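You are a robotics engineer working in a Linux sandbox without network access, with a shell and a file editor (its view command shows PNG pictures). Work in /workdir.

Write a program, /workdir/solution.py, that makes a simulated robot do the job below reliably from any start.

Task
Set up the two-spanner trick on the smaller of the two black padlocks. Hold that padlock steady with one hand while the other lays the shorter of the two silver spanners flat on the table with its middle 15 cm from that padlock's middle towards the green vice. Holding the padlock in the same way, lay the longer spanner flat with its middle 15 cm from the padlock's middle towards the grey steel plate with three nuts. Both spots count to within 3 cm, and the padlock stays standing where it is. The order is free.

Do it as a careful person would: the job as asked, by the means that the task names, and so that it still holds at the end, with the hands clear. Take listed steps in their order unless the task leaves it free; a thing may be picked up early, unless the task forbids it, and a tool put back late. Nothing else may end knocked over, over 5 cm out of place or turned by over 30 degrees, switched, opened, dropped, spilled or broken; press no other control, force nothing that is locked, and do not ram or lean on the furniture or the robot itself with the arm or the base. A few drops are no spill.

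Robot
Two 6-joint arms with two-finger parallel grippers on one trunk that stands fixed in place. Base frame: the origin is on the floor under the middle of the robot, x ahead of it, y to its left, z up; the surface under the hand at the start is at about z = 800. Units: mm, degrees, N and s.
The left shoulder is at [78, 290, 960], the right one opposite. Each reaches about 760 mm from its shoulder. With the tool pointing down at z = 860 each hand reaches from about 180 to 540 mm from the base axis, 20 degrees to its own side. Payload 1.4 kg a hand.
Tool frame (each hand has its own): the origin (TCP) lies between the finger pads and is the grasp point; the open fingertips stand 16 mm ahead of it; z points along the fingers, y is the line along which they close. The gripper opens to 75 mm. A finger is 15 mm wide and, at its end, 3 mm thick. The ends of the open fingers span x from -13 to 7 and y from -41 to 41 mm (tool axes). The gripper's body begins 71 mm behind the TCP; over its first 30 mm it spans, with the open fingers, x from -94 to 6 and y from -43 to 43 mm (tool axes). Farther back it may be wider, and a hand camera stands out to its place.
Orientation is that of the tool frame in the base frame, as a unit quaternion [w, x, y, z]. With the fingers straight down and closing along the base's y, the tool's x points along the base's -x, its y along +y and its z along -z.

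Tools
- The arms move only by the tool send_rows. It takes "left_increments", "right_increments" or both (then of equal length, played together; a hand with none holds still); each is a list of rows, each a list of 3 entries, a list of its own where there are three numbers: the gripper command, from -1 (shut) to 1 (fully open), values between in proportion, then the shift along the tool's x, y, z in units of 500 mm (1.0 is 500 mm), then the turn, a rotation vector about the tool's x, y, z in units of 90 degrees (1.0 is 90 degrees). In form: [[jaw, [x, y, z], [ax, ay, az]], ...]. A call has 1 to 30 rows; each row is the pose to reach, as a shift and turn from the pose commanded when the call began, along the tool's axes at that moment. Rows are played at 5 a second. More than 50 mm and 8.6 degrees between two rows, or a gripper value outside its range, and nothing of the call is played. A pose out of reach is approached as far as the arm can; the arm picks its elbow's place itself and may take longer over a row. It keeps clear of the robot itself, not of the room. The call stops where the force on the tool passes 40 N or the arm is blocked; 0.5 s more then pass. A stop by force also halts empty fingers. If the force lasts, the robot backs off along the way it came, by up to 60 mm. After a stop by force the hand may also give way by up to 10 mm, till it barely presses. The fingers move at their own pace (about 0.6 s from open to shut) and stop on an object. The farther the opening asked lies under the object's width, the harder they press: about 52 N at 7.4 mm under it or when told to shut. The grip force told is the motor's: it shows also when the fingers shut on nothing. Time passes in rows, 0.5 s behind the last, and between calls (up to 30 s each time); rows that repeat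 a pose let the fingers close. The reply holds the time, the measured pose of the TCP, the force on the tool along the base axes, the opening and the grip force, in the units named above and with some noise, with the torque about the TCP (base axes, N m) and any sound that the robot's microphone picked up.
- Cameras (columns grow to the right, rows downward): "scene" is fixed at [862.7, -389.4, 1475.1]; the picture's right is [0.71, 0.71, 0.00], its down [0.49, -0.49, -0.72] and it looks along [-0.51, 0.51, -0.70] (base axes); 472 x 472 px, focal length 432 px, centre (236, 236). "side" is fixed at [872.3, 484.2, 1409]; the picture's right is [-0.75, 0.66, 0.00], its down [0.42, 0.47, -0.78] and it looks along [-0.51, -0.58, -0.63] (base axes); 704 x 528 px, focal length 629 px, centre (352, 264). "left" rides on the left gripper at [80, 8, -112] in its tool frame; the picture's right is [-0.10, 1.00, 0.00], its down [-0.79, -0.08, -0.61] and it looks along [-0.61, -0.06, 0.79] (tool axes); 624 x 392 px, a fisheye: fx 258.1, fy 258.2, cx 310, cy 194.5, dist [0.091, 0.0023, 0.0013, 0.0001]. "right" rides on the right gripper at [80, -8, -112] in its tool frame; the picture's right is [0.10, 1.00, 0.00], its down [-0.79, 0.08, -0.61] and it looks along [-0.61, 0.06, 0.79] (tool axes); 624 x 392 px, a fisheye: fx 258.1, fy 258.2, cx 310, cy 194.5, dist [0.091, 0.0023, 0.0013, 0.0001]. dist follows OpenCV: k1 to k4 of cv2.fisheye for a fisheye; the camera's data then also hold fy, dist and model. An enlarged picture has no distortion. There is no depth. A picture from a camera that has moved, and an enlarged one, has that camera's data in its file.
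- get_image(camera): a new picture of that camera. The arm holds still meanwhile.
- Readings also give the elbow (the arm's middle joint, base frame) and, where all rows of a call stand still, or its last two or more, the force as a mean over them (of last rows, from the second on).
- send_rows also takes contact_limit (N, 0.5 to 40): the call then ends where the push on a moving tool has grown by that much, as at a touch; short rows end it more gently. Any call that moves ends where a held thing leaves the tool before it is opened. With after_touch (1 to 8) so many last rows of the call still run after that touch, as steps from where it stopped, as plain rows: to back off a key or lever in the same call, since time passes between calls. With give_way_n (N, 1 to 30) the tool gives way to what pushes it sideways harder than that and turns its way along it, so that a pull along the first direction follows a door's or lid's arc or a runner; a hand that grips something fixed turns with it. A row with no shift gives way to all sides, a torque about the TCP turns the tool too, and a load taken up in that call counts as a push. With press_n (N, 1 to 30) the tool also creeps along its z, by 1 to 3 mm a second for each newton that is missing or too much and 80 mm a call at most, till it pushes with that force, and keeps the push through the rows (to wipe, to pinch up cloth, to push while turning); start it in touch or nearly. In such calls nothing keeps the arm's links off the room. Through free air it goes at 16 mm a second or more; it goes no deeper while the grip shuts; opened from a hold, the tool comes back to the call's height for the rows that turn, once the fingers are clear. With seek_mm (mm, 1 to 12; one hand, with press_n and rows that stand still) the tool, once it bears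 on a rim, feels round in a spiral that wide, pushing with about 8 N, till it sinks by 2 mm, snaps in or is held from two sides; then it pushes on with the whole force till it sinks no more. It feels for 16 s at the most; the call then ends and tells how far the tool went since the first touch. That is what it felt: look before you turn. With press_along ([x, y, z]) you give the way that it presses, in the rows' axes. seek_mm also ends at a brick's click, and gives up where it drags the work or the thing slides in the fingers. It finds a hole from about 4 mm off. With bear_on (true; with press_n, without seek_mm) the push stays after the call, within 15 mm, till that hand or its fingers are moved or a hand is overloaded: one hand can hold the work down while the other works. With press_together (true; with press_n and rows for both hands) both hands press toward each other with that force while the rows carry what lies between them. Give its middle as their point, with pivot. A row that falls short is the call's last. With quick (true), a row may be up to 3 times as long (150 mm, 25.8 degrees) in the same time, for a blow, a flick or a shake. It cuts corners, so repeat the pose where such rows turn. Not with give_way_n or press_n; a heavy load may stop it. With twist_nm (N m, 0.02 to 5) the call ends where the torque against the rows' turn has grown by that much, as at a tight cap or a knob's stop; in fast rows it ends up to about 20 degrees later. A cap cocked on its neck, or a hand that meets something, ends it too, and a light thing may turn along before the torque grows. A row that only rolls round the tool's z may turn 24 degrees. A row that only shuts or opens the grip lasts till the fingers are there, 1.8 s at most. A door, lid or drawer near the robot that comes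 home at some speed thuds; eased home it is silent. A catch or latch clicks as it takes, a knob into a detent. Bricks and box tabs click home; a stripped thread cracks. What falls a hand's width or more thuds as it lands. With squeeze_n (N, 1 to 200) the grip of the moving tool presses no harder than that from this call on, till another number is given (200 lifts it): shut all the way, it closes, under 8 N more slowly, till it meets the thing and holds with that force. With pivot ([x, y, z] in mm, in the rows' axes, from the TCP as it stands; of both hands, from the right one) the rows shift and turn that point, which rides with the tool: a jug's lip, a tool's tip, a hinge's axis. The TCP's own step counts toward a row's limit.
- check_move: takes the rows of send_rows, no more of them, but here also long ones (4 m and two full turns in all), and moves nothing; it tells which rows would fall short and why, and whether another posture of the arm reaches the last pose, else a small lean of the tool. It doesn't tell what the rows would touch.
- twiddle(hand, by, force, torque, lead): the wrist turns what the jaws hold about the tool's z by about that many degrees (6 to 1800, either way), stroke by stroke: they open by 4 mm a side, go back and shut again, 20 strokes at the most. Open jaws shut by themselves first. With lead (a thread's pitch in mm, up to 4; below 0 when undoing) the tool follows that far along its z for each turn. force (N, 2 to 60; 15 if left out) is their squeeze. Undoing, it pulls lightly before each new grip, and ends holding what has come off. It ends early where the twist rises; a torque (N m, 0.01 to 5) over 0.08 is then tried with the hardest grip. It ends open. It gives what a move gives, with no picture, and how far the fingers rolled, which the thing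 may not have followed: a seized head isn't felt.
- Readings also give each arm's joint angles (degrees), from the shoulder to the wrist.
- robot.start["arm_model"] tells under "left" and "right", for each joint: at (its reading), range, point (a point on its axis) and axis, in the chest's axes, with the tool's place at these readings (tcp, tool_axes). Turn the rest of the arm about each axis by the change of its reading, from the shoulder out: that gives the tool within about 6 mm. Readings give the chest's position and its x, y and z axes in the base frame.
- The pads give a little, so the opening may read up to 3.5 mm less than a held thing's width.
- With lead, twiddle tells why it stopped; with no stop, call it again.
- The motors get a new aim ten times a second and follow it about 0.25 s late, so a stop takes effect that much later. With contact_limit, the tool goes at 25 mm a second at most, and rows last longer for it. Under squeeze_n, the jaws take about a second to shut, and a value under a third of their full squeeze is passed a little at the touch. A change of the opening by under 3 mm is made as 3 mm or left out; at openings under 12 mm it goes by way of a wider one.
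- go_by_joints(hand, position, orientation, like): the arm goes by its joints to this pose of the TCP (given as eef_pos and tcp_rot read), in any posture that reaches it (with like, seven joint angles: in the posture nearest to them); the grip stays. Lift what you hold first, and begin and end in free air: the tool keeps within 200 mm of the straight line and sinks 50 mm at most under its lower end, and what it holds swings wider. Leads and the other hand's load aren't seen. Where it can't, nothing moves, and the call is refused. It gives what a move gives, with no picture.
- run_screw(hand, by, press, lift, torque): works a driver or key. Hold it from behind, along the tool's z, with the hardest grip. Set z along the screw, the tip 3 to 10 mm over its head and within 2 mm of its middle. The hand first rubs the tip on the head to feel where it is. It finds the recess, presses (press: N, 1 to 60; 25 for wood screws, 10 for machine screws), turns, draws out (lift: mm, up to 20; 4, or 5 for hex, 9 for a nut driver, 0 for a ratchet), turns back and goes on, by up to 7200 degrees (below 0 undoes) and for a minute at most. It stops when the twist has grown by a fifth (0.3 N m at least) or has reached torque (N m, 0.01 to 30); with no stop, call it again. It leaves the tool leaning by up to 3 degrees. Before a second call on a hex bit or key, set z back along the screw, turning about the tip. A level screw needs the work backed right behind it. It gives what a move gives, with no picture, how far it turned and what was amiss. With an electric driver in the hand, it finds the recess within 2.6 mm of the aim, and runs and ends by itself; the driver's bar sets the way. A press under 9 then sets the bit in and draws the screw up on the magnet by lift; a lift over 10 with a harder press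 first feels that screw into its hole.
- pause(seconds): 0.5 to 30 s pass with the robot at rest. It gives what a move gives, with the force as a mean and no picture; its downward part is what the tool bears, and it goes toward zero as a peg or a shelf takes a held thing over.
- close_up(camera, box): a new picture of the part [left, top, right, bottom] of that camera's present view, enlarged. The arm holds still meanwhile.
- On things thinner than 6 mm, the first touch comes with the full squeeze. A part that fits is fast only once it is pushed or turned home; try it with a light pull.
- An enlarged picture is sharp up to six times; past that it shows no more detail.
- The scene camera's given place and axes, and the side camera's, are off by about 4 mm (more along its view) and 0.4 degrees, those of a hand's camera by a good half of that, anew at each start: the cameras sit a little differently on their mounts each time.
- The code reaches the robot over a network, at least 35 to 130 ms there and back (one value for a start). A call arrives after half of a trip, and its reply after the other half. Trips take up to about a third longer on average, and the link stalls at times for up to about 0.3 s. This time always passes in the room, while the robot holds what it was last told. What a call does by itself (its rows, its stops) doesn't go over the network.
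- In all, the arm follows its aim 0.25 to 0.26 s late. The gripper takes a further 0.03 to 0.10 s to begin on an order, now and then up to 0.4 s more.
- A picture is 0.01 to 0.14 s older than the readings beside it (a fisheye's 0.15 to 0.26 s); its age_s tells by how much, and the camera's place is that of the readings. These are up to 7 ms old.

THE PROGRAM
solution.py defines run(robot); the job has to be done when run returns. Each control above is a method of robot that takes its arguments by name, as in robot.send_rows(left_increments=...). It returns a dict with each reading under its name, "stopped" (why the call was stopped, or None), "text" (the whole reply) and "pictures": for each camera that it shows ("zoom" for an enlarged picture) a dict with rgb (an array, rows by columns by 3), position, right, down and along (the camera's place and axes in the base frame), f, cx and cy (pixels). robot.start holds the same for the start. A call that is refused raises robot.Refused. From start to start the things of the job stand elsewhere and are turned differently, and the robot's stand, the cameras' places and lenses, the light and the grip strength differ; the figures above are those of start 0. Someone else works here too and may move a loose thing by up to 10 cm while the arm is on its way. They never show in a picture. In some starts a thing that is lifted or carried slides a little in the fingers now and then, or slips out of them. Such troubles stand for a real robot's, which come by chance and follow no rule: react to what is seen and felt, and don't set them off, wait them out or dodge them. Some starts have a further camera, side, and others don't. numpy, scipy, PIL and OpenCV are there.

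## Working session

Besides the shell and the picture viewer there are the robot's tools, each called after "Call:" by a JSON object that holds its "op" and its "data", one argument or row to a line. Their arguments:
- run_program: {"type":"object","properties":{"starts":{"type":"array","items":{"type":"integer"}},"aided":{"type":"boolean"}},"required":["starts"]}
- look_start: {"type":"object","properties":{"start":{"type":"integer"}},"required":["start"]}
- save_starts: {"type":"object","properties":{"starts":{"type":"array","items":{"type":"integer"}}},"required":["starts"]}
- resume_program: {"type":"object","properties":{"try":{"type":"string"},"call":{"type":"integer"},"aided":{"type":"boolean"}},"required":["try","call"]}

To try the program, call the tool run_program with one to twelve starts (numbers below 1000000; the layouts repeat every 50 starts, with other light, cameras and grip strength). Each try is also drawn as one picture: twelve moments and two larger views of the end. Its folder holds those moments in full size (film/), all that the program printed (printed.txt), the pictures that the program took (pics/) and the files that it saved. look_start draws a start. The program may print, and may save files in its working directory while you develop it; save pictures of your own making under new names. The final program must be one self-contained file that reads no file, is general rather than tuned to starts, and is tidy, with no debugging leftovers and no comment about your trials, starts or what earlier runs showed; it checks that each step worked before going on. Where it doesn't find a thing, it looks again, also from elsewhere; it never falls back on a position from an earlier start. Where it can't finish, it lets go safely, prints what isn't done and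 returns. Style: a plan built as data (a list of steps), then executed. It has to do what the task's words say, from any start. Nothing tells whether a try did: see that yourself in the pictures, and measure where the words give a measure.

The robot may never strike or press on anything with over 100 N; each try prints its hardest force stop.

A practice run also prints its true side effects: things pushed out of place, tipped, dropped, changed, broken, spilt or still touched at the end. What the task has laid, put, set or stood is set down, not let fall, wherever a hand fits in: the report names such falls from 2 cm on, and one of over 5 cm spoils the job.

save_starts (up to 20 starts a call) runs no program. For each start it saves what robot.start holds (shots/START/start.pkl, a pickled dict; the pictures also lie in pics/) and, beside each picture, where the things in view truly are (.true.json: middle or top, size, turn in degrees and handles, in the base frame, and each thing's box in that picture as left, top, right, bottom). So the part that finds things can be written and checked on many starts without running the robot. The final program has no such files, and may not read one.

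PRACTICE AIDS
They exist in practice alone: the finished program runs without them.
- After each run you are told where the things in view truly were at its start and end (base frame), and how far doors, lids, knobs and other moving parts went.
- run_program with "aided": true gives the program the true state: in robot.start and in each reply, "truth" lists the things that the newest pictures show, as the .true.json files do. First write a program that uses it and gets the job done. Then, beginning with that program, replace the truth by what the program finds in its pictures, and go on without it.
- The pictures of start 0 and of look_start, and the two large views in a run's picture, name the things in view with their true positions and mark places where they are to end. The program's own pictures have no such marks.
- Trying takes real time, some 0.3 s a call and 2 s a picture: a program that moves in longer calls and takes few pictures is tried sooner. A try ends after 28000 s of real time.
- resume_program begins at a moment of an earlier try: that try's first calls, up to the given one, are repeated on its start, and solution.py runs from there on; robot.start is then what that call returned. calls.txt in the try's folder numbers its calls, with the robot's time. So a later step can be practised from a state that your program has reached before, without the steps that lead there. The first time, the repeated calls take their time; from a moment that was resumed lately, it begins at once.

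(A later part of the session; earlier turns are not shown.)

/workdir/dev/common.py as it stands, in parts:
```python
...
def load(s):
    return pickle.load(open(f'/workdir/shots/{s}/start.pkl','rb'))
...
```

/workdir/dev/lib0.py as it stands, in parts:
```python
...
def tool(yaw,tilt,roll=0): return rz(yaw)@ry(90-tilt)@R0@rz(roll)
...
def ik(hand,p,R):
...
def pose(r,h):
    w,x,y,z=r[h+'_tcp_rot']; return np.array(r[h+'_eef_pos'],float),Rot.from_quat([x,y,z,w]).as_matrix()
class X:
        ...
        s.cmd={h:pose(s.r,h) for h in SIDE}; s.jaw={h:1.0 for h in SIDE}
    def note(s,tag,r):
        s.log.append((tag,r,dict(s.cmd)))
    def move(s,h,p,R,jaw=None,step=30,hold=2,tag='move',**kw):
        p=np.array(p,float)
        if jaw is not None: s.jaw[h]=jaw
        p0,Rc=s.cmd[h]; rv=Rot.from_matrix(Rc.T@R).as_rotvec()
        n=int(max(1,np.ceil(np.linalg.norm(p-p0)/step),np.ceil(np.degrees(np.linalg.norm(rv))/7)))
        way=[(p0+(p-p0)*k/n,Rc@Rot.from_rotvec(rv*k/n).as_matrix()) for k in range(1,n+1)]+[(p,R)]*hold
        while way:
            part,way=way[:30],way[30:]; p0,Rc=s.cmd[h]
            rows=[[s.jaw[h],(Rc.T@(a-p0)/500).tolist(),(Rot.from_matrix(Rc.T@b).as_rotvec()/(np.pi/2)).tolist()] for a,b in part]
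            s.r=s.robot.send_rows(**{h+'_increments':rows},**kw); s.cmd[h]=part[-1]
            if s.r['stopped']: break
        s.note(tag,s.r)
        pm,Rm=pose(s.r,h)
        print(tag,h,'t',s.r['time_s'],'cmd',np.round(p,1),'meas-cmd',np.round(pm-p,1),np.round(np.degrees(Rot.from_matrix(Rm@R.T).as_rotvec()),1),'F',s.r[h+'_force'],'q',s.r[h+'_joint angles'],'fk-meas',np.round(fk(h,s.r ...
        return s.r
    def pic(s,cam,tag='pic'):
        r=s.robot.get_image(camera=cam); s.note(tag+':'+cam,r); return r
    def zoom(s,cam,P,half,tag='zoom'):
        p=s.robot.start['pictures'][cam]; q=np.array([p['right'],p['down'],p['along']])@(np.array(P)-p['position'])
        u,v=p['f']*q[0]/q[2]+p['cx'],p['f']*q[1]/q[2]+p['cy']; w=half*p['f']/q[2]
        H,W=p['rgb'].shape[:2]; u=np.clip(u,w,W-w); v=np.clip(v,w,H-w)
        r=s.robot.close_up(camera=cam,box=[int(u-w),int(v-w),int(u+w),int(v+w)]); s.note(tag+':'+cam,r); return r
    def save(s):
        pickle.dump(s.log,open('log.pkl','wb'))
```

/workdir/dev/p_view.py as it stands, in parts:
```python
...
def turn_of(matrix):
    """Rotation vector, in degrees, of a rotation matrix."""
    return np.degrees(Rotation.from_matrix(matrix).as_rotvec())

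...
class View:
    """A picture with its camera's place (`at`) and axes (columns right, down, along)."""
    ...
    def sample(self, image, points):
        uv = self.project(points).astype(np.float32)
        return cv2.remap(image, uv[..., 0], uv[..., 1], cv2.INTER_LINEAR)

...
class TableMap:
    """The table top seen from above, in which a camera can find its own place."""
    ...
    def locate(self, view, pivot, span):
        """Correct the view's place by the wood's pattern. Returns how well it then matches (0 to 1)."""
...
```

View /workdir/dev/o.jpg

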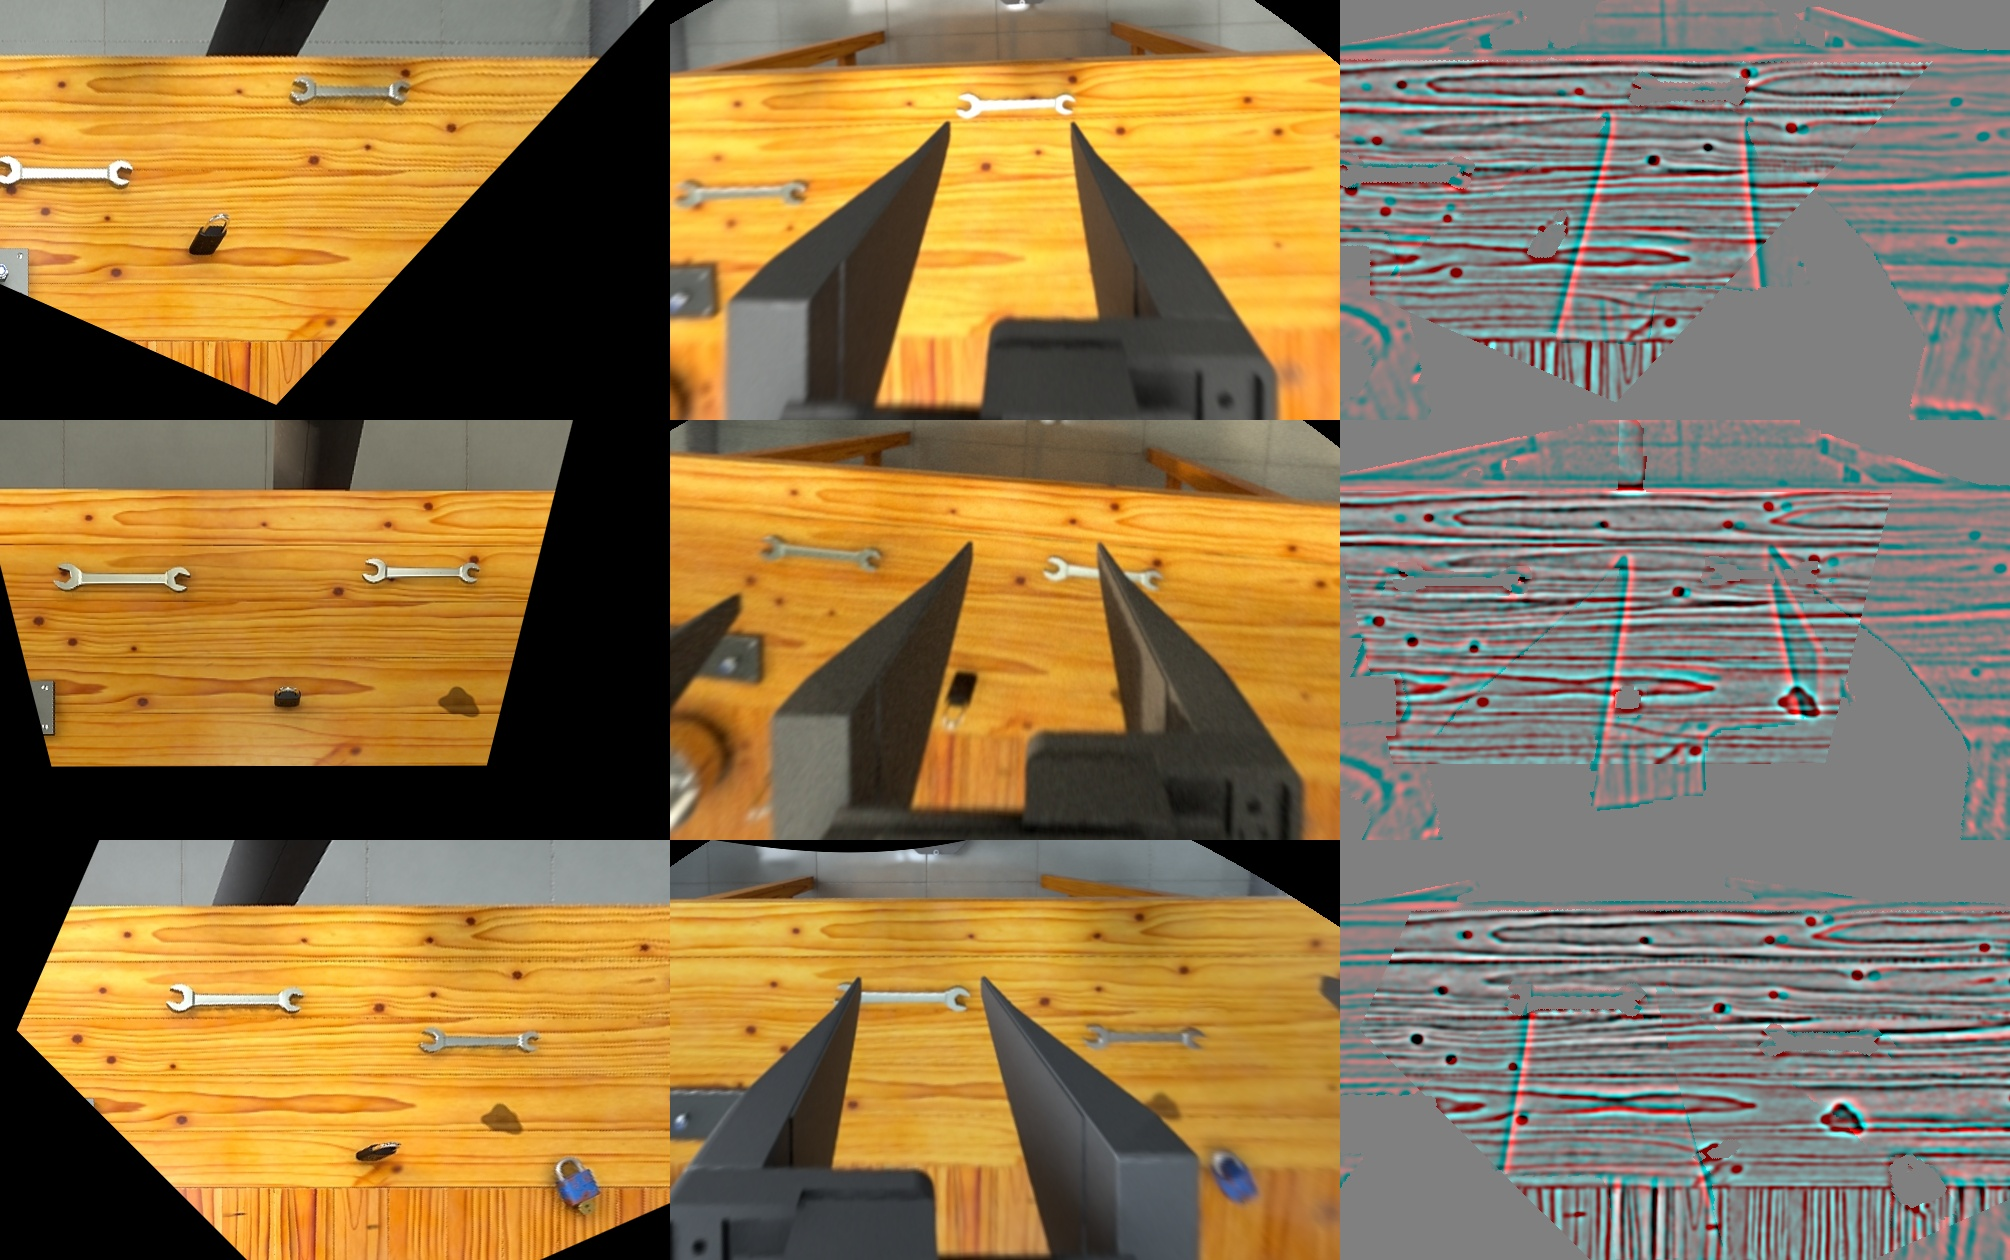

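```bash
cd /workdir/dev; cat lib0.py > ../solution.py; cat >> ../solution.py <<'E'
def run(robot):
    x=X(robot)
    try:
        x.move('left',[330,330,990],tool(0,0))
        for cam,p,axis,zh in (('side',[500,-20,900],1,[.8,0,-.6]),('scene',[480,-60,900],1,[.7,.2,-.6]),('scene',[520,-200,880],0,[.7,.3,-.5])):
            p=np.array(p,float); d=p+[-60,0,50]-robot.start['pictures'][cam]['position']; d/=np.linalg.norm(d)
            z=np.array(zh)-d*(d@zh); z/=np.linalg.norm(z)
            best=None
            for sg in (1,-1):
                R=np.array([np.cross(sg*d,z),sg*d,z]).T if axis==1 else np.array([sg*d,np.cross(z,sg*d),z]).T
                q,_=ik('right',p,R)
                if best is None or abs(q[6])<best[0]: best=(abs(q[6]),R)
            x.move('right',p,best[1])
            x.pic('right'); x.zoom(cam,p+best[1]@[-30,0,-110],170)
        x.move('right',[330,-330,990],tool(0,0))
        for h,s in (('left',1),('right',-1)):
            for p,o in (([400,200,900],(0,0)),([400,200,900],(90,0)),([400,200,900],(-90,0)),([420,100,880],(-90,30)),([560,100,890],(-20,30)),([620,0,890],(-20,45)),([660,0,900],(-30,55)),([560,100,890],(-20,30)),([400,200,900],(0,0)),([330,330,990],(0,0))):
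                x.move(h,[p[0],s*p[1],p[2]],tool(s*o[0],o[1])); x.pic(h,'sweep')
    finally: x.save()
E
sed -i "s/def note(s,tag,r):/def note(s,tag,r):\n        r={**s.r,**r}/" lib0.py ../solution.py
```

```text
(no output)
```

Call:
{"op": "run_program", "data": {
  "starts": [0]
}}

```text
start 0: the program ran to its end; ended at 72 s after 51 calls; force stops 0; side effects: none; picture: runs/006_start0/film.png
truly, at the start (base frame, mm): small padlock middle [663.0, 42.0, 816.0], turned -90.0 degrees; seventeen millimetre spanner middle [494.0, 203.0, 803.0], turned -90.0 degrees; wooden table top top [725.0, -50.0, 800.0], turned -90.0 degrees; nineteen millimetre spanner middle [432.0, -157.0, 804.0], turned -90.0 degrees; small padlock shackle middle [663.0, 43.0, 844.0], slid to 0.1 (shut 0.0, open 8.0)
truly, at the end (base frame, mm): small padlock middle [663.0, 42.0, 816.0], turned -90.0 degrees; seventeen millimetre spanner middle [494.0, 203.0, 803.0], turned -90.0 degrees; wooden table top top [725.0, -50.0, 800.0], turned -90.0 degrees; nineteen millimetre spanner middle [432.0, -157.0, 804.0], turned -90.0 degrees; large lock nut middle [620.0, -405.0, 813.0], turned -90.0 degrees; small lock nut middle [620.0, -490.0, 812.0], turned -90.0 degrees; blue padlock shackle middle [682.0, 329.0, 809.0], slid to 0.1 (shut 0.0, open 9.0); wing nut middle [620.0, -575.0, 818.0], turned -90.0 degrees; blue padlock middle [712.0, 342.0, 809.0], turned -65.0 degrees; blue padlock key middle [731.0, 350.0, 809.0], turned -65.0 degrees
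truly, parts that move: small padlock shackle slides from 0 (shut) to 8 (open) mm: 0.1 at the start, 0.1 to 0.1 on the way, 0.1 at the end; blue padlock shackle slides from 0 (shut) to 9 (open) mm: 0.1 at the start, 0.1 to 0.1 on the way, 0.1 at the end; big padlock shackle slides from 0 (shut) to 11 (open) mm: 0.1 at the start, 0.1 to 0.1 on the way, 0.1 at the end
.0 0.1 None []
move left t 39.2 cmd [560. 100. 890.] meas-cmd [ 0.9 -2.  -7.4] [ 0.   0.4 -0.7] F [5.8, -3.4, 0.4] q [22.0, 45.8, 0.0, 64.9, 39.7, 90.5, 1.3] fk-meas [0.  0.1 0.3] gap 75.0 0.2 None []
move left t 41.8 cmd [400. 200. 900.] meas-cmd [ 0.7  0.  -3.8] [ 0.6  0.3 -0.5] F [4.7, -0.1, 0.2] q [14.8, 30.1, 0.0, 85.5, 64.8, 90.5, 14.4] fk-meas [0.1 0.1 0.4] gap 75.0 0.0 None []
move left t 44.0 cmd [330. 330. 990.] meas-cmd [ 0.6  1.5 -4. ] [0.7 0.5 0.2] F [1.9, -0.8, -0.3] q [-5.4, 10.0, 0.0, 92.5, 78.0, 90.7, -5.2] fk-meas [-0.3  0.1 -0.3] gap 75.0 0.0 None []
move right t 46.3 cmd [ 400. -200.  900.] meas-cmd [-3.4 -0.1  1.9] [0.3 0.2 0.2] F [-4.2, -1.1, -0.8] q [14.6, 28.7, 0.0, 86.3, 65.1, 89.6, 14.4] fk-meas [0.2 0.3 0.4] gap 75.0 0.1 None []
move right t 49.9 cmd [ 400. -200.  900.] meas-cmd [ 1.   0.3 -1.7] [-0.1  0.4  0.3] F [3.2, 1.3, -0.1] q [9.4, 18.9, 0.0, 101.3, 60.2, 90.1, 99.0] fk-meas [-0.1 -0.1 -0.3] gap 75.0 0.1 None []
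move right t 56.1 cmd [ 400. -200.  900.] meas-cmd [ 0.5 -1.1 -2.6] [-0.4  0.7 -0.6] F [4.5, 1.6, 0.9] q [22.8, 24.4, 0.0, 93.8, 62.6, 90.1, -66.6] fk-meas [0.2 0.2 0.2] gap 75.0 0.1 None []
move right t 58.1 cmd [ 420. -100.  880.] meas-cmd [ 1.6 -0.8  4.4] [-0.3 -0.7  0.1] F [-0.1, 0.2, 1.2] q [23.3, 25.6, 0.0, 95.6, 45.6, 63.3, -63.8] fk-meas [-0.  -0.5 -0.3] gap 75.0 0.1 None []
move right t 61.4 cmd [ 560. -100.  890.] meas-cmd [-0.3  1.6  4.5] [ 0.2 -0.7  0.5] F [-4.7, -1.8, -1.1] q [22.1, 43.9, 0.0, 66.0, 39.4, 90.9, 1.4] fk-meas [ 0.  -0.3 -0.3] gap 75.0 0.1 None []
move right t 63.3 cmd [620.   0. 890.] meas-cmd [-1.1 -0.3  5.4] [-0.  -0.1  0.3] F [2.0, 0.0, 0.4] q [29.5, 58.1, 0.0, 46.2, 31.0, 96.4, 6.4] fk-meas [-0.4  0.6  0.5] gap 75.0 0.1 None []
move right t 64.9 cmd [660.   0. 900.] meas-cmd [-1.1  0.1  9.7] [ 0.1 -0.4 -0.5] F [-6.3, -2.3, 0.2] q [26.1, 58.7, 0.0, 48.5, 17.6, 87.3, -2.1] fk-meas [-0.4  0.  -0.9] gap 75.0 0.1 None []
move right t 67.0 cmd [ 560. -100.  890.] meas-cmd [ 0.8  2.7 -6.4] [-0.   0.2  0.5] F [6.1, 2.6, 0.0] q [22.1, 45.6, 0.0, 65.3, 39.3, 90.7, 1.4] fk-meas [ 0.  -0.4 -0.6] gap 75.0 0.1 None []
move right t 69.4 cmd [ 400. -200.  900.] meas-cmd [ 2.   0.4 -2.8] [-0.5 -0.1  0.3] F [4.5, 1.7, 0.8] q [14.8, 30.0, 0.0, 85.5, 64.5, 90.4, 14.5] fk-meas [ 0.   0.2 -0.3] gap 75.0 0.2 None []
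move right t 71.6 cmd [ 330. -330.  990.] meas-cmd [-0.4 -0.2 -3.3] [-0.5  0.5 -0.5] F [0.5, 1.3, -1.1] q [-5.3, 9.8, 0.0, 92.5, 78.2, 90.5, -4.9] fk-meas [-0.1 -0.   0. ] gap 75.0 0.1 None []
```

```bash
cd /workdir/dev; cat > t_geo.py <<'E'
import pickle
from p_view import *
from lib0 import pose
np.set_printoptions(precision=1,suppress=True,linewidth=170)
L=pickle.load(open('/workdir/runs/006_start0/log.pkl','rb'))
maps={c:TableMap(View(L[0][1]['pictures'][c])) for c in ('scene','side')}
out=[]
for i,(t,r,c) in enumerate(L):
    if t.startswith('sweep'):
        h=t.split(':')[1]; o=''
        for cam in maps:
            v=View(r['pictures'][h]); p,R=pose(r,h); at0,ax0=v.at.copy(),v.axes.copy()
            q=maps[cam].locate(v,p,8); D=v.axes@ax0.T
            o+=f' | {q:.2f} {maps[cam].dbg[0]} T{R.T@turn_of(D)}'
        print(h[0],np.round(r[h+'_joint angles']).astype(int)[[0,1,3,4,5,6]],o)
    if not t.startswith('pic'): continue
    cam=L[i+1][0].split(':')[1]
    v=View(r['pictures']['right']); p,R=pose(r,'right'); at0,ax0=v.at.copy(),v.axes.copy()
    q=maps[cam].locate(v,p,8); D=v.axes@ax0.T; Rt=D@R; pt=v.at+D@(p-at0)
    print(i,cam,round(q,2),maps[cam].dbg[0],'toolframe rot',R.T@turn_of(D),'cam in tool',R.T@(at0-p))
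    z=View(L[i+1][1]['pictures']['zoom']); dirv=Rt.T@(pt-z.at); dirv/=np.linalg.norm(dirv); print('   view dir in tool',np.round(dirv*10))
    a=np.arange(-280,40,.5); b=np.arange(-160,120,.5); A,B=np.meshgrid(a,b)
    if abs(dirv[1])>abs(dirv[0]): P=np.stack([B,0*A,A],-1); lab='xz'
    else: P=np.stack([0*A-44,B,A],-1); lab='yz'
    im=z.sample(z.rgb,pt+P@Rt.T); im=(255*(im/255.)**.6).astype(np.uint8)
    for k in range(-280,40,20): cv2.line(im,(int((k+280)*2),0),(int((k+280)*2),560),(255,0,0) if k%100==0 else (0,160,255),1)
    for k in range(-160,120,20): cv2.line(im,(0,int((k+160)*2)),(640,int((k+160)*2)),(255,0,0) if k%100==0 else (0,160,255),1)
    cv2.putText(im,f'{i} {cam} {lab}',(5,20),0,.7,(0,0,0),2)
    out.append(im)
cv2.imwrite('geo.jpg',np.hstack(out)[:,:,::-1])
E
python3 t_geo.py
```

```text
3 side 0.89 [ 0.1 -2.  -0.9 -3.5 -0.6  4.9] toolframe rot [-1.1 -1.7  0.7] cam in tool [  79.3   -7.7 -111.8]
   view dir in tool [ -0. -10.   1.]
6 scene 0.91 [ 0.3 -1.7 -0.8 -5.7  4.4  5.6] toolframe rot [ 1.8 -0.4  0.4] cam in tool [  79.6   -8.1 -111.8]
   view dir in tool [ 0. 10.  1.]
9 scene 0.94 [-0.1 -1.7 -0.8 -4.2  2.5  6.9] toolframe rot [ 0.2 -1.9 -0.2] cam in tool [  79.6   -8.  -111.6]
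   view dir in tool [10. -0.  1.]
l [14 29 87 65 90 14]  | 0.94 [ 2.4  1.3 -0.7  1.3 11.7 -1.3] T[-2.4  1.3  0.7] | 0.94 [ 2.4  1.4 -1.   4.   4.7 -2.4] T[-2.4  1.4  1. ]
l [  9  19 102  60  90  99]  | 0.94 [ 2.5  1.7 -0.8 -4.3 10.6 -4.3] T[-1.7 -2.5  0.8] | 0.94 [ 2.4  1.7 -1.1 -2.1  4.4 -5.6] T[-1.7 -2.4  1.1]
l [ 23  24  94  62  90 -67]  | 0.91 [ 2.5  1.3 -0.7  1.5  8.5 -1.8] T[1.2 2.5 0.6] | 0.93 [ 2.5  1.4 -0.9  3.9  1.3 -2.6] T[1.4 2.6 0.8]
l [ 23  25  96  45  63 -64]  | 0.92 [ 2.9  0.9 -0.2  2.1  7.5 -4.6] T[ 0.9  2.9 -0.2] | 0.92 [ 2.9  0.9 -0.4  3.6  1.  -5.4] T[ 1.   2.9 -0. ]
l [22 44 66 39 91  1]  | 0.92 [ 2.9  1.3 -0.   3.2  8.9 -5.2] T[-1.9  2.2  1.2] | 0.91 [ 2.9  1.4 -0.3  4.8  2.4 -5.9] T[-1.8  2.4  1.4]
l [29 58 47 30 96  7]  | 0.93 [ 3.2  1.2  0.6  6.3 10.5 -7.6] T[-2.2  2.3  1.4] | 0.89 [ 3.2  1.3  0.3  7.3  4.7 -8.3] T[-2.   2.3  1.6]
l [26 58 49 17 87 -2]  | 0.90 [ 2.9  1.4  0.8  6.2  6.6 -9. ] T[-1.7  2.7  1.1] | 0.88 [ 2.9  1.5  0.5  7.   0.7 -9.8] T[-1.4  2.7  1.1]
l [22 46 65 40 90  1]  | 0.91 [ 2.9  1.4 -0.2  2.6  8.6 -6.5] T[-1.8  2.3  1.2] | 0.91 [ 2.9  1.5 -0.4  4.2  1.8 -7.1] T[-1.7  2.4  1.4]
l [15 30 86 65 90 14]  | 0.94 [ 2.5  1.3 -1.   1.3 10.1 -1.8] T[-2.5  1.3  1. ] | 0.93 [ 2.5  1.3 -1.3  4.   3.  -3. ] T[-2.5  1.3  1.3]
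l [-5 10 92 78 91 -5]  | 0.95 [ 1.6  1.9 -0.9 -1.3  7.8 -0.1] T[-1.6  1.9  0.9] | 0.96 [ 1.5  1.9 -1.2  2.4  0.4 -2.5] T[-1.5  1.8  1.2]
r [15 29 86 65 90 14]  | 0.94 [-0.7 -2.1 -0.3 -1.5  2.6  0.6] T[ 0.7 -2.1  0.3] | 0.91 [-0.8 -2.2 -0.6 -0.9 -0.8 -0.6] T[ 0.8 -2.2  0.6]
r [  9  19 101  60  90  99]  | 0.97 [-1.  -2.1 -0.1 -2.1  2.1  1.2] T[-2.1 -1.   0.1] | 0.90 [-1.1 -2.1 -0.4 -1.8 -1.   0.6] T[-2.1 -1.1  0.4]
r [ 23  24  94  63  90 -67]  | 0.93 [-0.6 -2.2 -0.4 -1.8  3.2  2.1] T[2.2 0.6 0.4] | 0.93 [-0.7 -2.2 -0.7 -1.7  0.4  1.2] T[2.2 0.6 0.7]
r [ 23  26  96  46  63 -64]  | 0.95 [-0.8 -1.9 -0.5 -2.1  3.4  1.7] T[ 1.9  0.8 -0.5] | 0.95 [-0.9 -2.  -0.8 -1.7 -0.1  1.1] T[ 2.1  0.9 -0.3]
r [22 44 66 39 91  1]  | 0.94 [-0.4 -1.9 -0.6 -2.5  6.8  3.3] T[ 1.2 -1.7  0. ] | 0.94 [-0.4 -2.  -0.8 -1.7  2.7  2.2] T[ 1.3 -1.7  0.2]
r [30 58 46 31 96  6]  | 0.91 [-0.1 -1.6 -0.7 -3.   6.1  3.1] T[ 1.  -1.4  0. ] | 0.95 [-0.2 -1.7 -0.9 -1.7  1.2  1.8] T[ 1.1 -1.5  0.1]
r [26 59 48 18 87 -2]  | 0.91 [-0.  -1.5 -0.9 -4.4  7.9  4.3] T[ 1.2 -1.3 -0.1] | 0.94 [-0.1 -1.6 -1.  -3.5  2.9  3.2] T[ 1.3 -1.3 -0.1]
r [22 46 65 39 91  1]  | 0.95 [-0.4 -1.8 -0.5 -2.8  7.2  2.6] T[ 1.1 -1.5 -0.1] | 0.94 [-0.4 -1.9 -0.7 -2.1  3.   1.6] T[ 1.3 -1.6  0.1]
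r [15 30 86 64 90 14]  | 0.92 [-0.8 -2.2 -0.  -1.5  4.1  0.5] T[ 0.9 -2.2  0. ] | 0.91 [-0.9 -2.2 -0.3 -1.   0.6 -0.5] T[ 0.9 -2.2  0.3]
r [-5 10 92 78 90 -5]  | 0.97 [-1.1 -2.  -0.1 -1.5 -0.2  1.3] T[ 1.  -2.   0.1] | 0.92 [-1.2 -2.1 -0.4 -1.7 -1.9 -0.6] T[ 1.1 -2.2  0.5]
```

View /workdir/dev/geo.jpg

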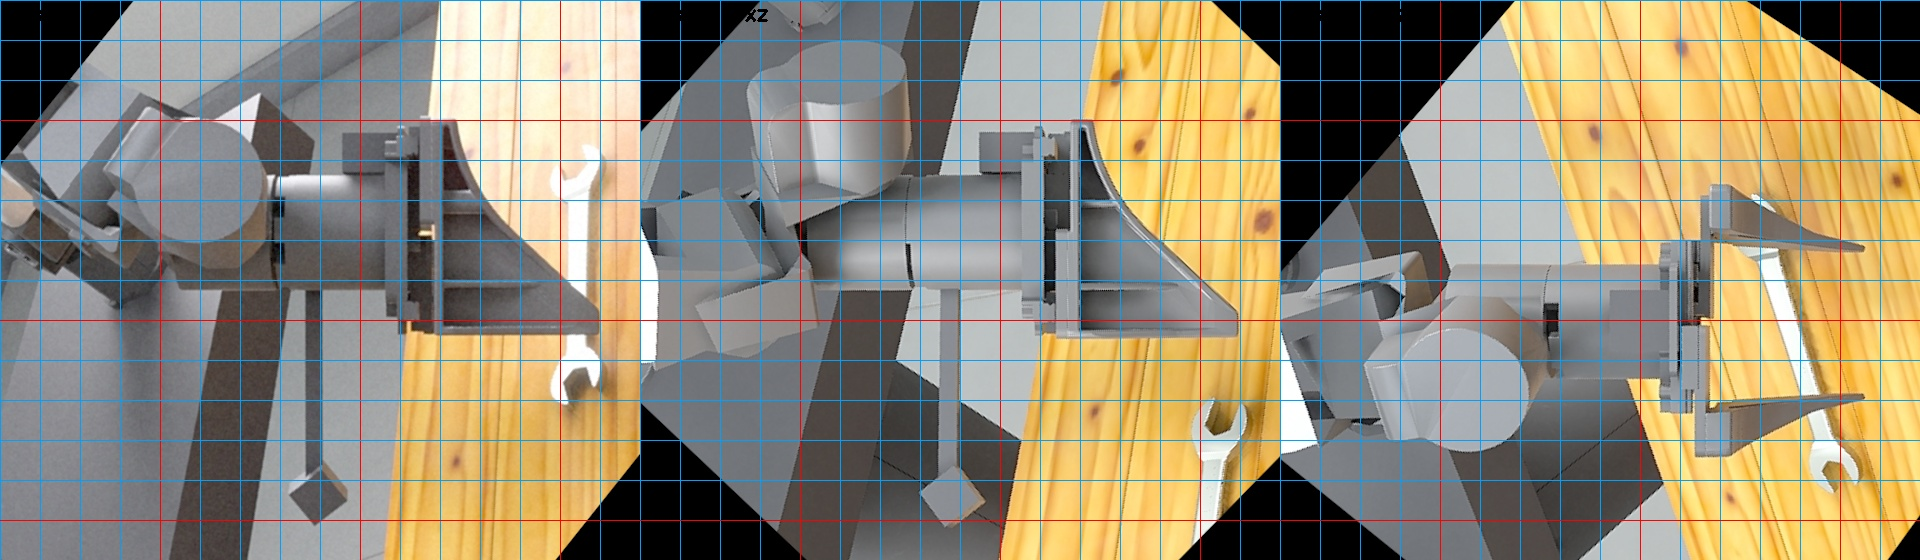

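```bash
cd /workdir/dev
python3 - <<'E'
import pickle
from p_view import *
from common import load
L=pickle.load(open('/workdir/runs/005_start0/log.pkl','rb'))
def grid(im,x0,y0,res,step):
    im=im.copy()
    for k in range(int(np.ceil(x0/step))*step,int(x0+im.shape[1]*res),step): cv2.line(im,(int((k-x0)/res),0),(int((k-x0)/res),im.shape[0]),(255,0,0) if k%(5*step)==0 else (0,160,255),1)
    for k in range(int(np.ceil(y0/step))*step,int(y0+im.shape[0]*res),step): cv2.line(im,(0,int((k-y0)/res)),(im.shape[1],int((k-y0)/res)),(255,0,0) if k%(5*step)==0 else (0,160,255),1)
    return im
z=View(L[3][1]['pictures']['zoom'])
A,B=np.meshgrid(np.arange(-120,120,.25),np.arange(-50,50,.25))
a=grid(z.sample(z.rgb,np.stack([494+B,203+A,807+0*A],-1)),-120,-50,.25,10)
z=View(L[1][1]['pictures']['zoom'])
A,B=np.meshgrid(np.arange(-40,40,1/6),np.arange(-33.3,33.3,1/6))
b=z.sample(z.rgb,np.stack([663+B,42+A,833+0*A],-1)); b=grid((255*(b/255)**.5).astype(np.uint8),-40,-33.3,1/6,10)
c=z.sample(z.rgb,np.stack([663+0*B,42+A,833-B],-1)); c=grid((255*(c/255)**.5).astype(np.uint8),-40,-33.3,1/6,10)
z=View(load(2)['pictures']['side'])
A,B=np.meshgrid(np.arange(-480,480,1.),np.arange(-200,200,1.))
d=grid(z.sample(z.rgb,np.stack([B,A,893+0*A],-1)),-480,-200,1,20)
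z=View(load(13)['pictures']['side'])
A,B=np.meshgrid(np.arange(-480,480,1.),np.arange(-200,200,1.))
e=grid(z.sample(z.rgb,np.stack([B,A,893+0*A],-1)),-480,-200,1,20)
cv2.imwrite('o.jpg',np.vstack([np.hstack([a,b[:400,:480],c[:400,:480]]),np.hstack([d,e])])[:,:,::-1])
E
```

```text
(no output)
```

View /workdir/dev/o.jpg

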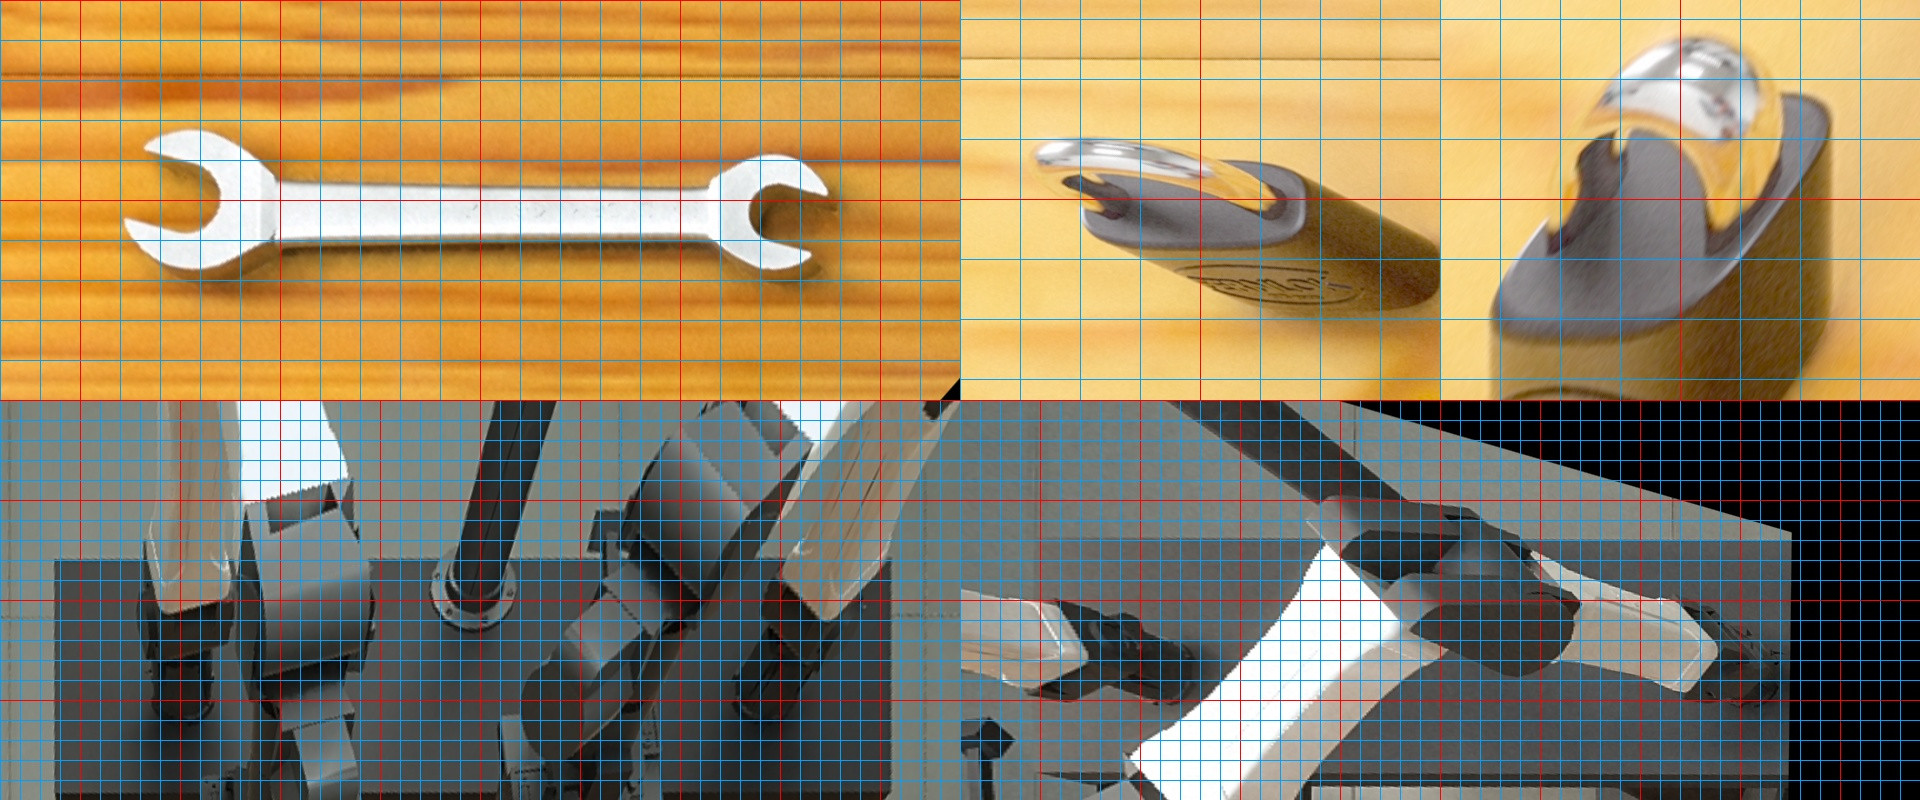

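```bash
cd /workdir/dev
python3 - <<'E'
from common import *
def ray(s,pt):
    C=load(s)['pictures']['side']['position']; return C,(np.array(pt)-C)/np.linalg.norm(np.array(pt)-C)
(a,u),(b,v)=ray(2,[193,412,893]),ray(13,[175,348,893])
t=np.linalg.lstsq(np.c_[u,-v],b-a,rcond=None)[0]; print(a+t[0]*u,b+t[1]*v)
from lib0 import *
for p,o in (([400,330,1060],(25,35)),([380,170,1060],(-15,35)),([380,230,1080],(0,35))): print(ik('left',np.array(p),tool(*o)))
E
cat lib0.py > ../solution.py; cat >> ../solution.py <<'E'
def run(robot):
    import io,contextlib
    x=X(robot)
    try:
      with contextlib.redirect_stdout(io.StringIO()):
        x.move('left',[400,330,1060],tool(25,35)); x.pic('left')
        x.move('right',[400,-330,1060],tool(-10,35)); x.pic('right')
        x.pic('scene')
        x.move('left',[430,150,1060],tool(-10,40)); x.pic('left')
        x.move('right',[430,-150,1060],tool(10,40)); x.pic('right')
    finally: x.save()
E
```

```text
[224.13475846 384.41628483 928.96812294] [186.63784822 361.2259881  943.64174672]
(array([ -0.98491063,  -4.01878001,   0.        ,  93.91250143,
        57.50344403, 103.49924456,  20.05049017]), np.float64(395.09334511229565))
(array([23.57787998, -4.50430807,  0.        , 94.70968927, 55.09685672,
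       94.9077099 ,  7.04385779]), np.float64(392.7732971312625))
(array([15.03223225, -6.65536259,  0.        , 91.79464406, 60.79233314,
       98.55531449, 12.40660477]), np.float64(401.16388929512965))
```

Call:
{"op": "run_program", "data": {
  "starts": [2,7,11,12,13,17]
}}

```text
start 2: the program ran to its end; ended at 11 s after 9 calls; force stops 0; side effects: none; picture: runs/007_start2/film.png
truly, at the start (base frame, mm): small padlock middle [414.0, -148.0, 816.0], turned -90.0 degrees; seventeen millimetre spanner middle [211.0, 191.0, 803.0], turned -90.0 degrees; wooden table top top [625.0, -50.0, 800.0], turned -90.0 degrees; nineteen millimetre spanner middle [306.0, -224.0, 804.0], turned -90.0 degrees; small padlock shackle middle [414.0, -147.0, 844.0], slid to 0.1 (shut 0.0, open 8.0); large lock nut middle [520.0, -405.0, 813.0], turned -90.0 degrees; small lock nut middle [520.0, -490.0, 812.0], turned -90.0 degrees; big padlock middle [663.0, -285.0, 819.0], turned -82.0 degrees; wing nut middle [520.0, -575.0, 818.0], turned -90.0 degrees
truly, at the end (base frame, mm): small padlock middle [414.0, -148.0, 816.0], turned -90.0 degrees; seventeen millimetre spanner middle [211.0, 191.0, 803.0], turned -90.0 degrees; wooden table top top [625.0, -50.0, 800.0], turned -90.0 degrees; nineteen millimetre spanner middle [306.0, -224.0, 804.0], turned -90.0 degrees; small padlock shackle middle [414.0, -147.0, 844.0], slid to 0.1 (shut 0.0, open 8.0); big padlock shackle middle [663.0, -284.0, 852.0], slid to 0.1 (shut 0.0, open 11.0); blue padlock shackle middle [582.0, 329.0, 809.0], slid to 0.1 (shut 0.0, open 9.0); big padlock middle [663.0, -285.0, 819.0], turned -82.0 degrees; large lock nut middle [520.0, -405.0, 813.0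], turned -90.0 degrees; blue padlock middle [612.0, 342.0, 809.0], turned -65.0 degrees; blue padlock key middle [631.0, 350.0, 809.0], turned -65.0 degrees; small lock nut middle [520.0, -490.0, 812.0], turned -90.0 degrees; big padlock key middle [760.0, 269.0, 801.0], turned 20.0 degrees
truly, parts that move: small padlock shackle slides from 0 (shut) to 8 (open) mm: 0.1 at the start, 0.1 to 0.1 on the way, 0.1 at the end; blue padlock shackle slides from 0 (shut) to 9 (open) mm: 0.1 at the start, 0.1 to 0.1 on the way, 0.1 at the end; big padlock shackle slides from 0 (shut) to 11 (open) mm: 0.1 at the start, 0.1 to 0.1 on the way, 0.1 at the end

start 7: the program ran to its end; ended at 11 s after 9 calls; force stops 0; side effects: none; picture: runs/007_start7/film.png
truly, at the start (base frame, mm): small padlock middle [576.0, -208.0, 816.0], turned -90.0 degrees; seventeen millimetre spanner middle [345.0, 8.0, 803.0], turned -90.0 degrees; wooden table top top [725.0, -150.0, 800.0], turned -90.0 degrees; nineteen millimetre spanner middle [467.0, -414.0, 804.0], turned -90.0 degrees; small padlock shackle middle [576.0, -207.0, 844.0], slid to 0.1 (shut 0.0, open 8.0)
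truly, at the end (base frame, mm): small padlock middle [576.0, -208.0, 816.0], turned -90.0 degrees; seventeen millimetre spanner middle [345.0, 8.0, 803.0], turned -90.0 degrees; wooden table top top [725.0, -150.0, 800.0], turned -90.0 degrees; nineteen millimetre spanner middle [467.0, -414.0, 804.0], turned -90.0 degrees; small padlock shackle middle [576.0, -207.0, 844.0], slid to 0.1 (shut 0.0, open 8.0); blue padlock shackle middle [682.0, 229.0, 809.0], slid to 0.1 (shut 0.0, open 9.0); blue padlock middle [712.0, 242.0, 809.0], turned -65.0 degrees
truly, parts that move: small padlock shackle slides from 0 (shut) to 8 (open) mm: 0.1 at the start, 0.1 to 0.1 on the way, 0.1 at the end; blue padlock shackle slides from 0 (shut) to 9 (open) mm: 0.1 at the start, 0.1 to 0.1 on the way, 0.1 at the end; vice jaw slides from 0 (shut) to 80 (open) mm: -0 at the start, -0 to -0 on the way, -0 at the end; big padlock shackle slides from 0 (shut) to 11 (open) mm: 0.1 at the start, 0.1 to 0.1 on the way, 0.1 at the end

start 11: the program ran to its end; ended at 10 s after 9 calls; force stops 0; side effects: none; picture: runs/007_start11/film.png
truly, at the start (base frame, mm): small padlock middle [593.0, 4.0, 816.0], turned -90.0 degrees; seventeen millimetre spanner middle [433.0, 129.0, 803.0], turned -90.0 degrees; wooden table top top [675.0, -100.0, 800.0], turned -90.0 degrees; nineteen millimetre spanner middle [406.0, -187.0, 804.0], turned -90.0 degrees; small padlock shackle middle [593.0, 5.0, 844.0], slid to 0.1 (shut 0.0, open 8.0); vice jaw middle [620.0, 670.0, 870.0], slid to -0.0 (shut 0.0, open 80.0); blue padlock shackle middle [632.0, 279.0, 809.0], slid to 0.1 (shut 0.0, open 9.0)
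truly, at the end (base frame, mm): small padlock middle [593.0, 4.0, 816.0], turned -90.0 degrees; seventeen millimetre spanner middle [433.0, 129.0, 803.0], turned -90.0 degrees; wooden table top top [675.0, -100.0, 800.0], turned -90.0 degrees; nineteen millimetre spanner middle [406.0, -187.0, 804.0], turned -90.0 degrees; small padlock shackle middle [593.0, 5.0, 844.0], slid to 0.1 (shut 0.0, open 8.0); blue padlock shackle middle [632.0, 279.0, 809.0], slid to 0.1 (shut 0.0, open 9.0); blue padlock middle [662.0, 292.0, 809.0], turned -65.0 degrees; blue padlock key middle [681.0, 300.0, 809.0], turned -65.0 degrees; big padlock shackle middle [713.0, -334.0, 852.0], slid to 0.1 (shut 0.0, open 11.0); big padlock middle [713.0, -335.0, 819.0], turned -82.0 degrees; large lock nut middle [570.0, -455.0, 813.0], turned -90.0 degrees
truly, parts that move: small padlock shackle slides from 0 (shut) to 8 (open) mm: 0.1 at the start, 0.1 to 0.1 on the way, 0.1 at the end; vice jaw slides from 0 (shut) to 80 (open) mm: -0 at the start, -0 to -0 on the way, -0 at the end; blue padlock shackle slides from 0 (shut) to 9 (open) mm: 0.1 at the start, 0.1 to 0.1 on the way, 0.1 at the end; big padlock shackle slides from 0 (shut) to 11 (open) mm: 0.1 at the start, 0.1 to 0.1 on the way, 0.1 at the end

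start 12: the program ran to its end; ended at 11 s after 9 calls; force stops 0; side effects: none; picture: runs/007_start12/film.png
truly, at the start (base frame, mm): small padlock middle [553.0, -273.0, 816.0], turned -90.0 degrees; seventeen millimetre spanner middle [425.0, 204.0, 803.0], turned -90.0 degrees; wooden table top top [675.0, -150.0, 800.0], turned -90.0 degrees; nineteen millimetre spanner middle [436.0, -283.0, 804.0], turned -90.0 degrees; small padlock shackle middle [553.0, -272.0, 844.0], slid to 0.1 (shut 0.0, open 8.0); large lock nut middle [570.0, -505.0, 813.0], turned -90.0 degrees; big padlock shackle middle [712.0, -384.0, 852.0], slid to 0.1 (shut 0.0, open 11.0); small lock nut middle [570.0, -590.0, 812.0], turned -90.0 degrees
truly, at the end (base frame, mm): small padlock middle [553.0, -273.0, 816.0], turned -90.0 degrees; seventeen millimetre spanner middle [425.0, 204.0, 803.0], turned -90.0 degrees; wooden table top top [675.0, -150.0, 800.0], turned -90.0 degrees; nineteen millimetre spanner middle [436.0, -283.0, 804.0], turned -90.0 degrees; small padlock shackle middle [553.0, -272.0, 844.0], slid to 0.1 (shut 0.0, open 8.0); blue padlock shackle middle [632.0, 229.0, 809.0], slid to 0.1 (shut 0.0, open 9.0); blue padlock middle [662.0, 242.0, 809.0], turned -65.0 degrees; blue padlock key middle [681.0, 250.0, 809.0], turned -65.0 degrees; big padlock shackle middle [712.0, -384.0, 852.0], slid to 0.1 (shut 0.0, open 11.0); big padlock middle [713.0, -385.0, 819.0], turned -82.0 degrees; large lock nut middle [570.0, -505.0, 813.0], turned -90.0 degrees
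truly, parts that move: small padlock shackle slides from 0 (shut) to 8 (open) mm: 0.1 at the start, 0.1 to 0.1 on the way, 0.1 at the end; big padlock shackle slides from 0 (shut) to 11 (open) mm: 0.1 at the start, 0.1 to 0.1 on the way, 0.1 at the end; blue padlock shackle slides from 0 (shut) to 9 (open) mm: 0.1 at the start, 0.1 to 0.1 on the way, 0.1 at the end; vice jaw slides from 0 (shut) to 80 (open) mm: -0 at the start, -0 to -0 on the way, -0 at the end

start 13: the program ran to its end; ended at 11 s after 9 calls; force stops 0; side effects: none; picture: runs/007_start13/film.png
truly, at the start (base frame, mm): small padlock middle [609.0, -69.0, 816.0], turned -90.0 degrees; seventeen millimetre spanner middle [414.0, 132.0, 803.0], turned -90.0 degrees; wooden table top top [725.0, -100.0, 800.0], turned -90.0 degrees; nineteen millimetre spanner middle [426.0, -314.0, 804.0], turned -90.0 degrees; small padlock shackle middle [609.0, -68.0, 844.0], slid to 0.1 (shut 0.0, open 8.0)
truly, at the end (base frame, mm): small padlock middle [609.0, -69.0, 816.0], turned -90.0 degrees; seventeen millimetre spanner middle [414.0, 132.0, 803.0], turned -90.0 degrees; wooden table top top [725.0, -100.0, 800.0], turned -90.0 degrees; nineteen millimetre spanner middle [426.0, -314.0, 804.0], turned -90.0 degrees; small padlock shackle middle [609.0, -68.0, 844.0], slid to 0.1 (shut 0.0, open 8.0); blue padlock shackle middle [682.0, 279.0, 809.0], slid to 0.1 (shut 0.0, open 9.0); blue padlock middle [712.0, 292.0, 809.0], turned -65.0 degrees; large lock nut middle [620.0, -455.0, 813.0], turned -90.0 degrees; big padlock shackle middle [763.0, -334.0, 852.0], slid to 0.1 (shut 0.0, open 11.0); blue padlock key middle [731.0, 300.0, 809.0], turned -65.0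 degrees
truly, parts that move: small padlock shackle slides from 0 (shut) to 8 (open) mm: 0.1 at the start, 0.1 to 0.1 on the way, 0.1 at the end; blue padlock shackle slides from 0 (shut) to 9 (open) mm: 0.1 at the start, 0.1 to 0.1 on the way, 0.1 at the end; big padlock shackle slides from 0 (shut) to 11 (open) mm: 0.1 at the start, 0.1 to 0.1 on the way, 0.1 at the end

start 17: the program ran to its end; ended at 11 s after 9 calls; force stops 0; side effects: none; picture: runs/007_start17/film.png
truly, at the start (base frame, mm): small padlock middle [651.0, -51.0, 816.0], turned -90.0 degrees; seventeen millimetre spanner middle [593.0, 242.0, 803.0], turned -90.0 degrees; wooden table top top [725.0, -150.0, 800.0], turned -90.0 degrees; nineteen millimetre spanner middle [579.0, -124.0, 804.0], turned -90.0 degrees; small padlock shackle middle [651.0, -50.0, 844.0], slid to 0.1 (shut 0.0, open 8.0)
truly, at the end (base frame, mm): small padlock middle [651.0, -51.0, 816.0], turned -90.0 degrees; seventeen millimetre spanner middle [593.0, 242.0, 803.0], turned -90.0 degrees; wooden table top top [725.0, -150.0, 800.0], turned -90.0 degrees; nineteen millimetre spanner middle [579.0, -124.0, 804.0], turned -90.0 degrees; small padlock shackle middle [651.0, -50.0, 844.0], slid to 0.1 (shut 0.0, open 8.0); blue padlock shackle middle [682.0, 229.0, 809.0], slid to 0.1 (shut 0.0, open 9.0); blue padlock middle [712.0, 242.0, 809.0], turned -65.0 degrees; blue padlock key middle [731.0, 250.0, 809.0], turned -65.0 degrees
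truly, parts that move: small padlock shackle slides from 0 (shut) to 8 (open) mm: 0.1 at the start, 0.1 to 0.1 on the way, 0.1 at the end; blue padlock shackle slides from 0 (shut) to 9 (open) mm: 0.1 at the start, 0.1 to 0.1 on the way, 0.1 at the end; vice jaw slides from 0 (shut) to 80 (open) mm: -0 at the start, -0 to -0 on the way, -0 at the end; big padlock shackle slides from 0 (shut) to 11 (open) mm: 0.1 at the start, 0.1 to 0.1 on the way, 0.1 at the end
```

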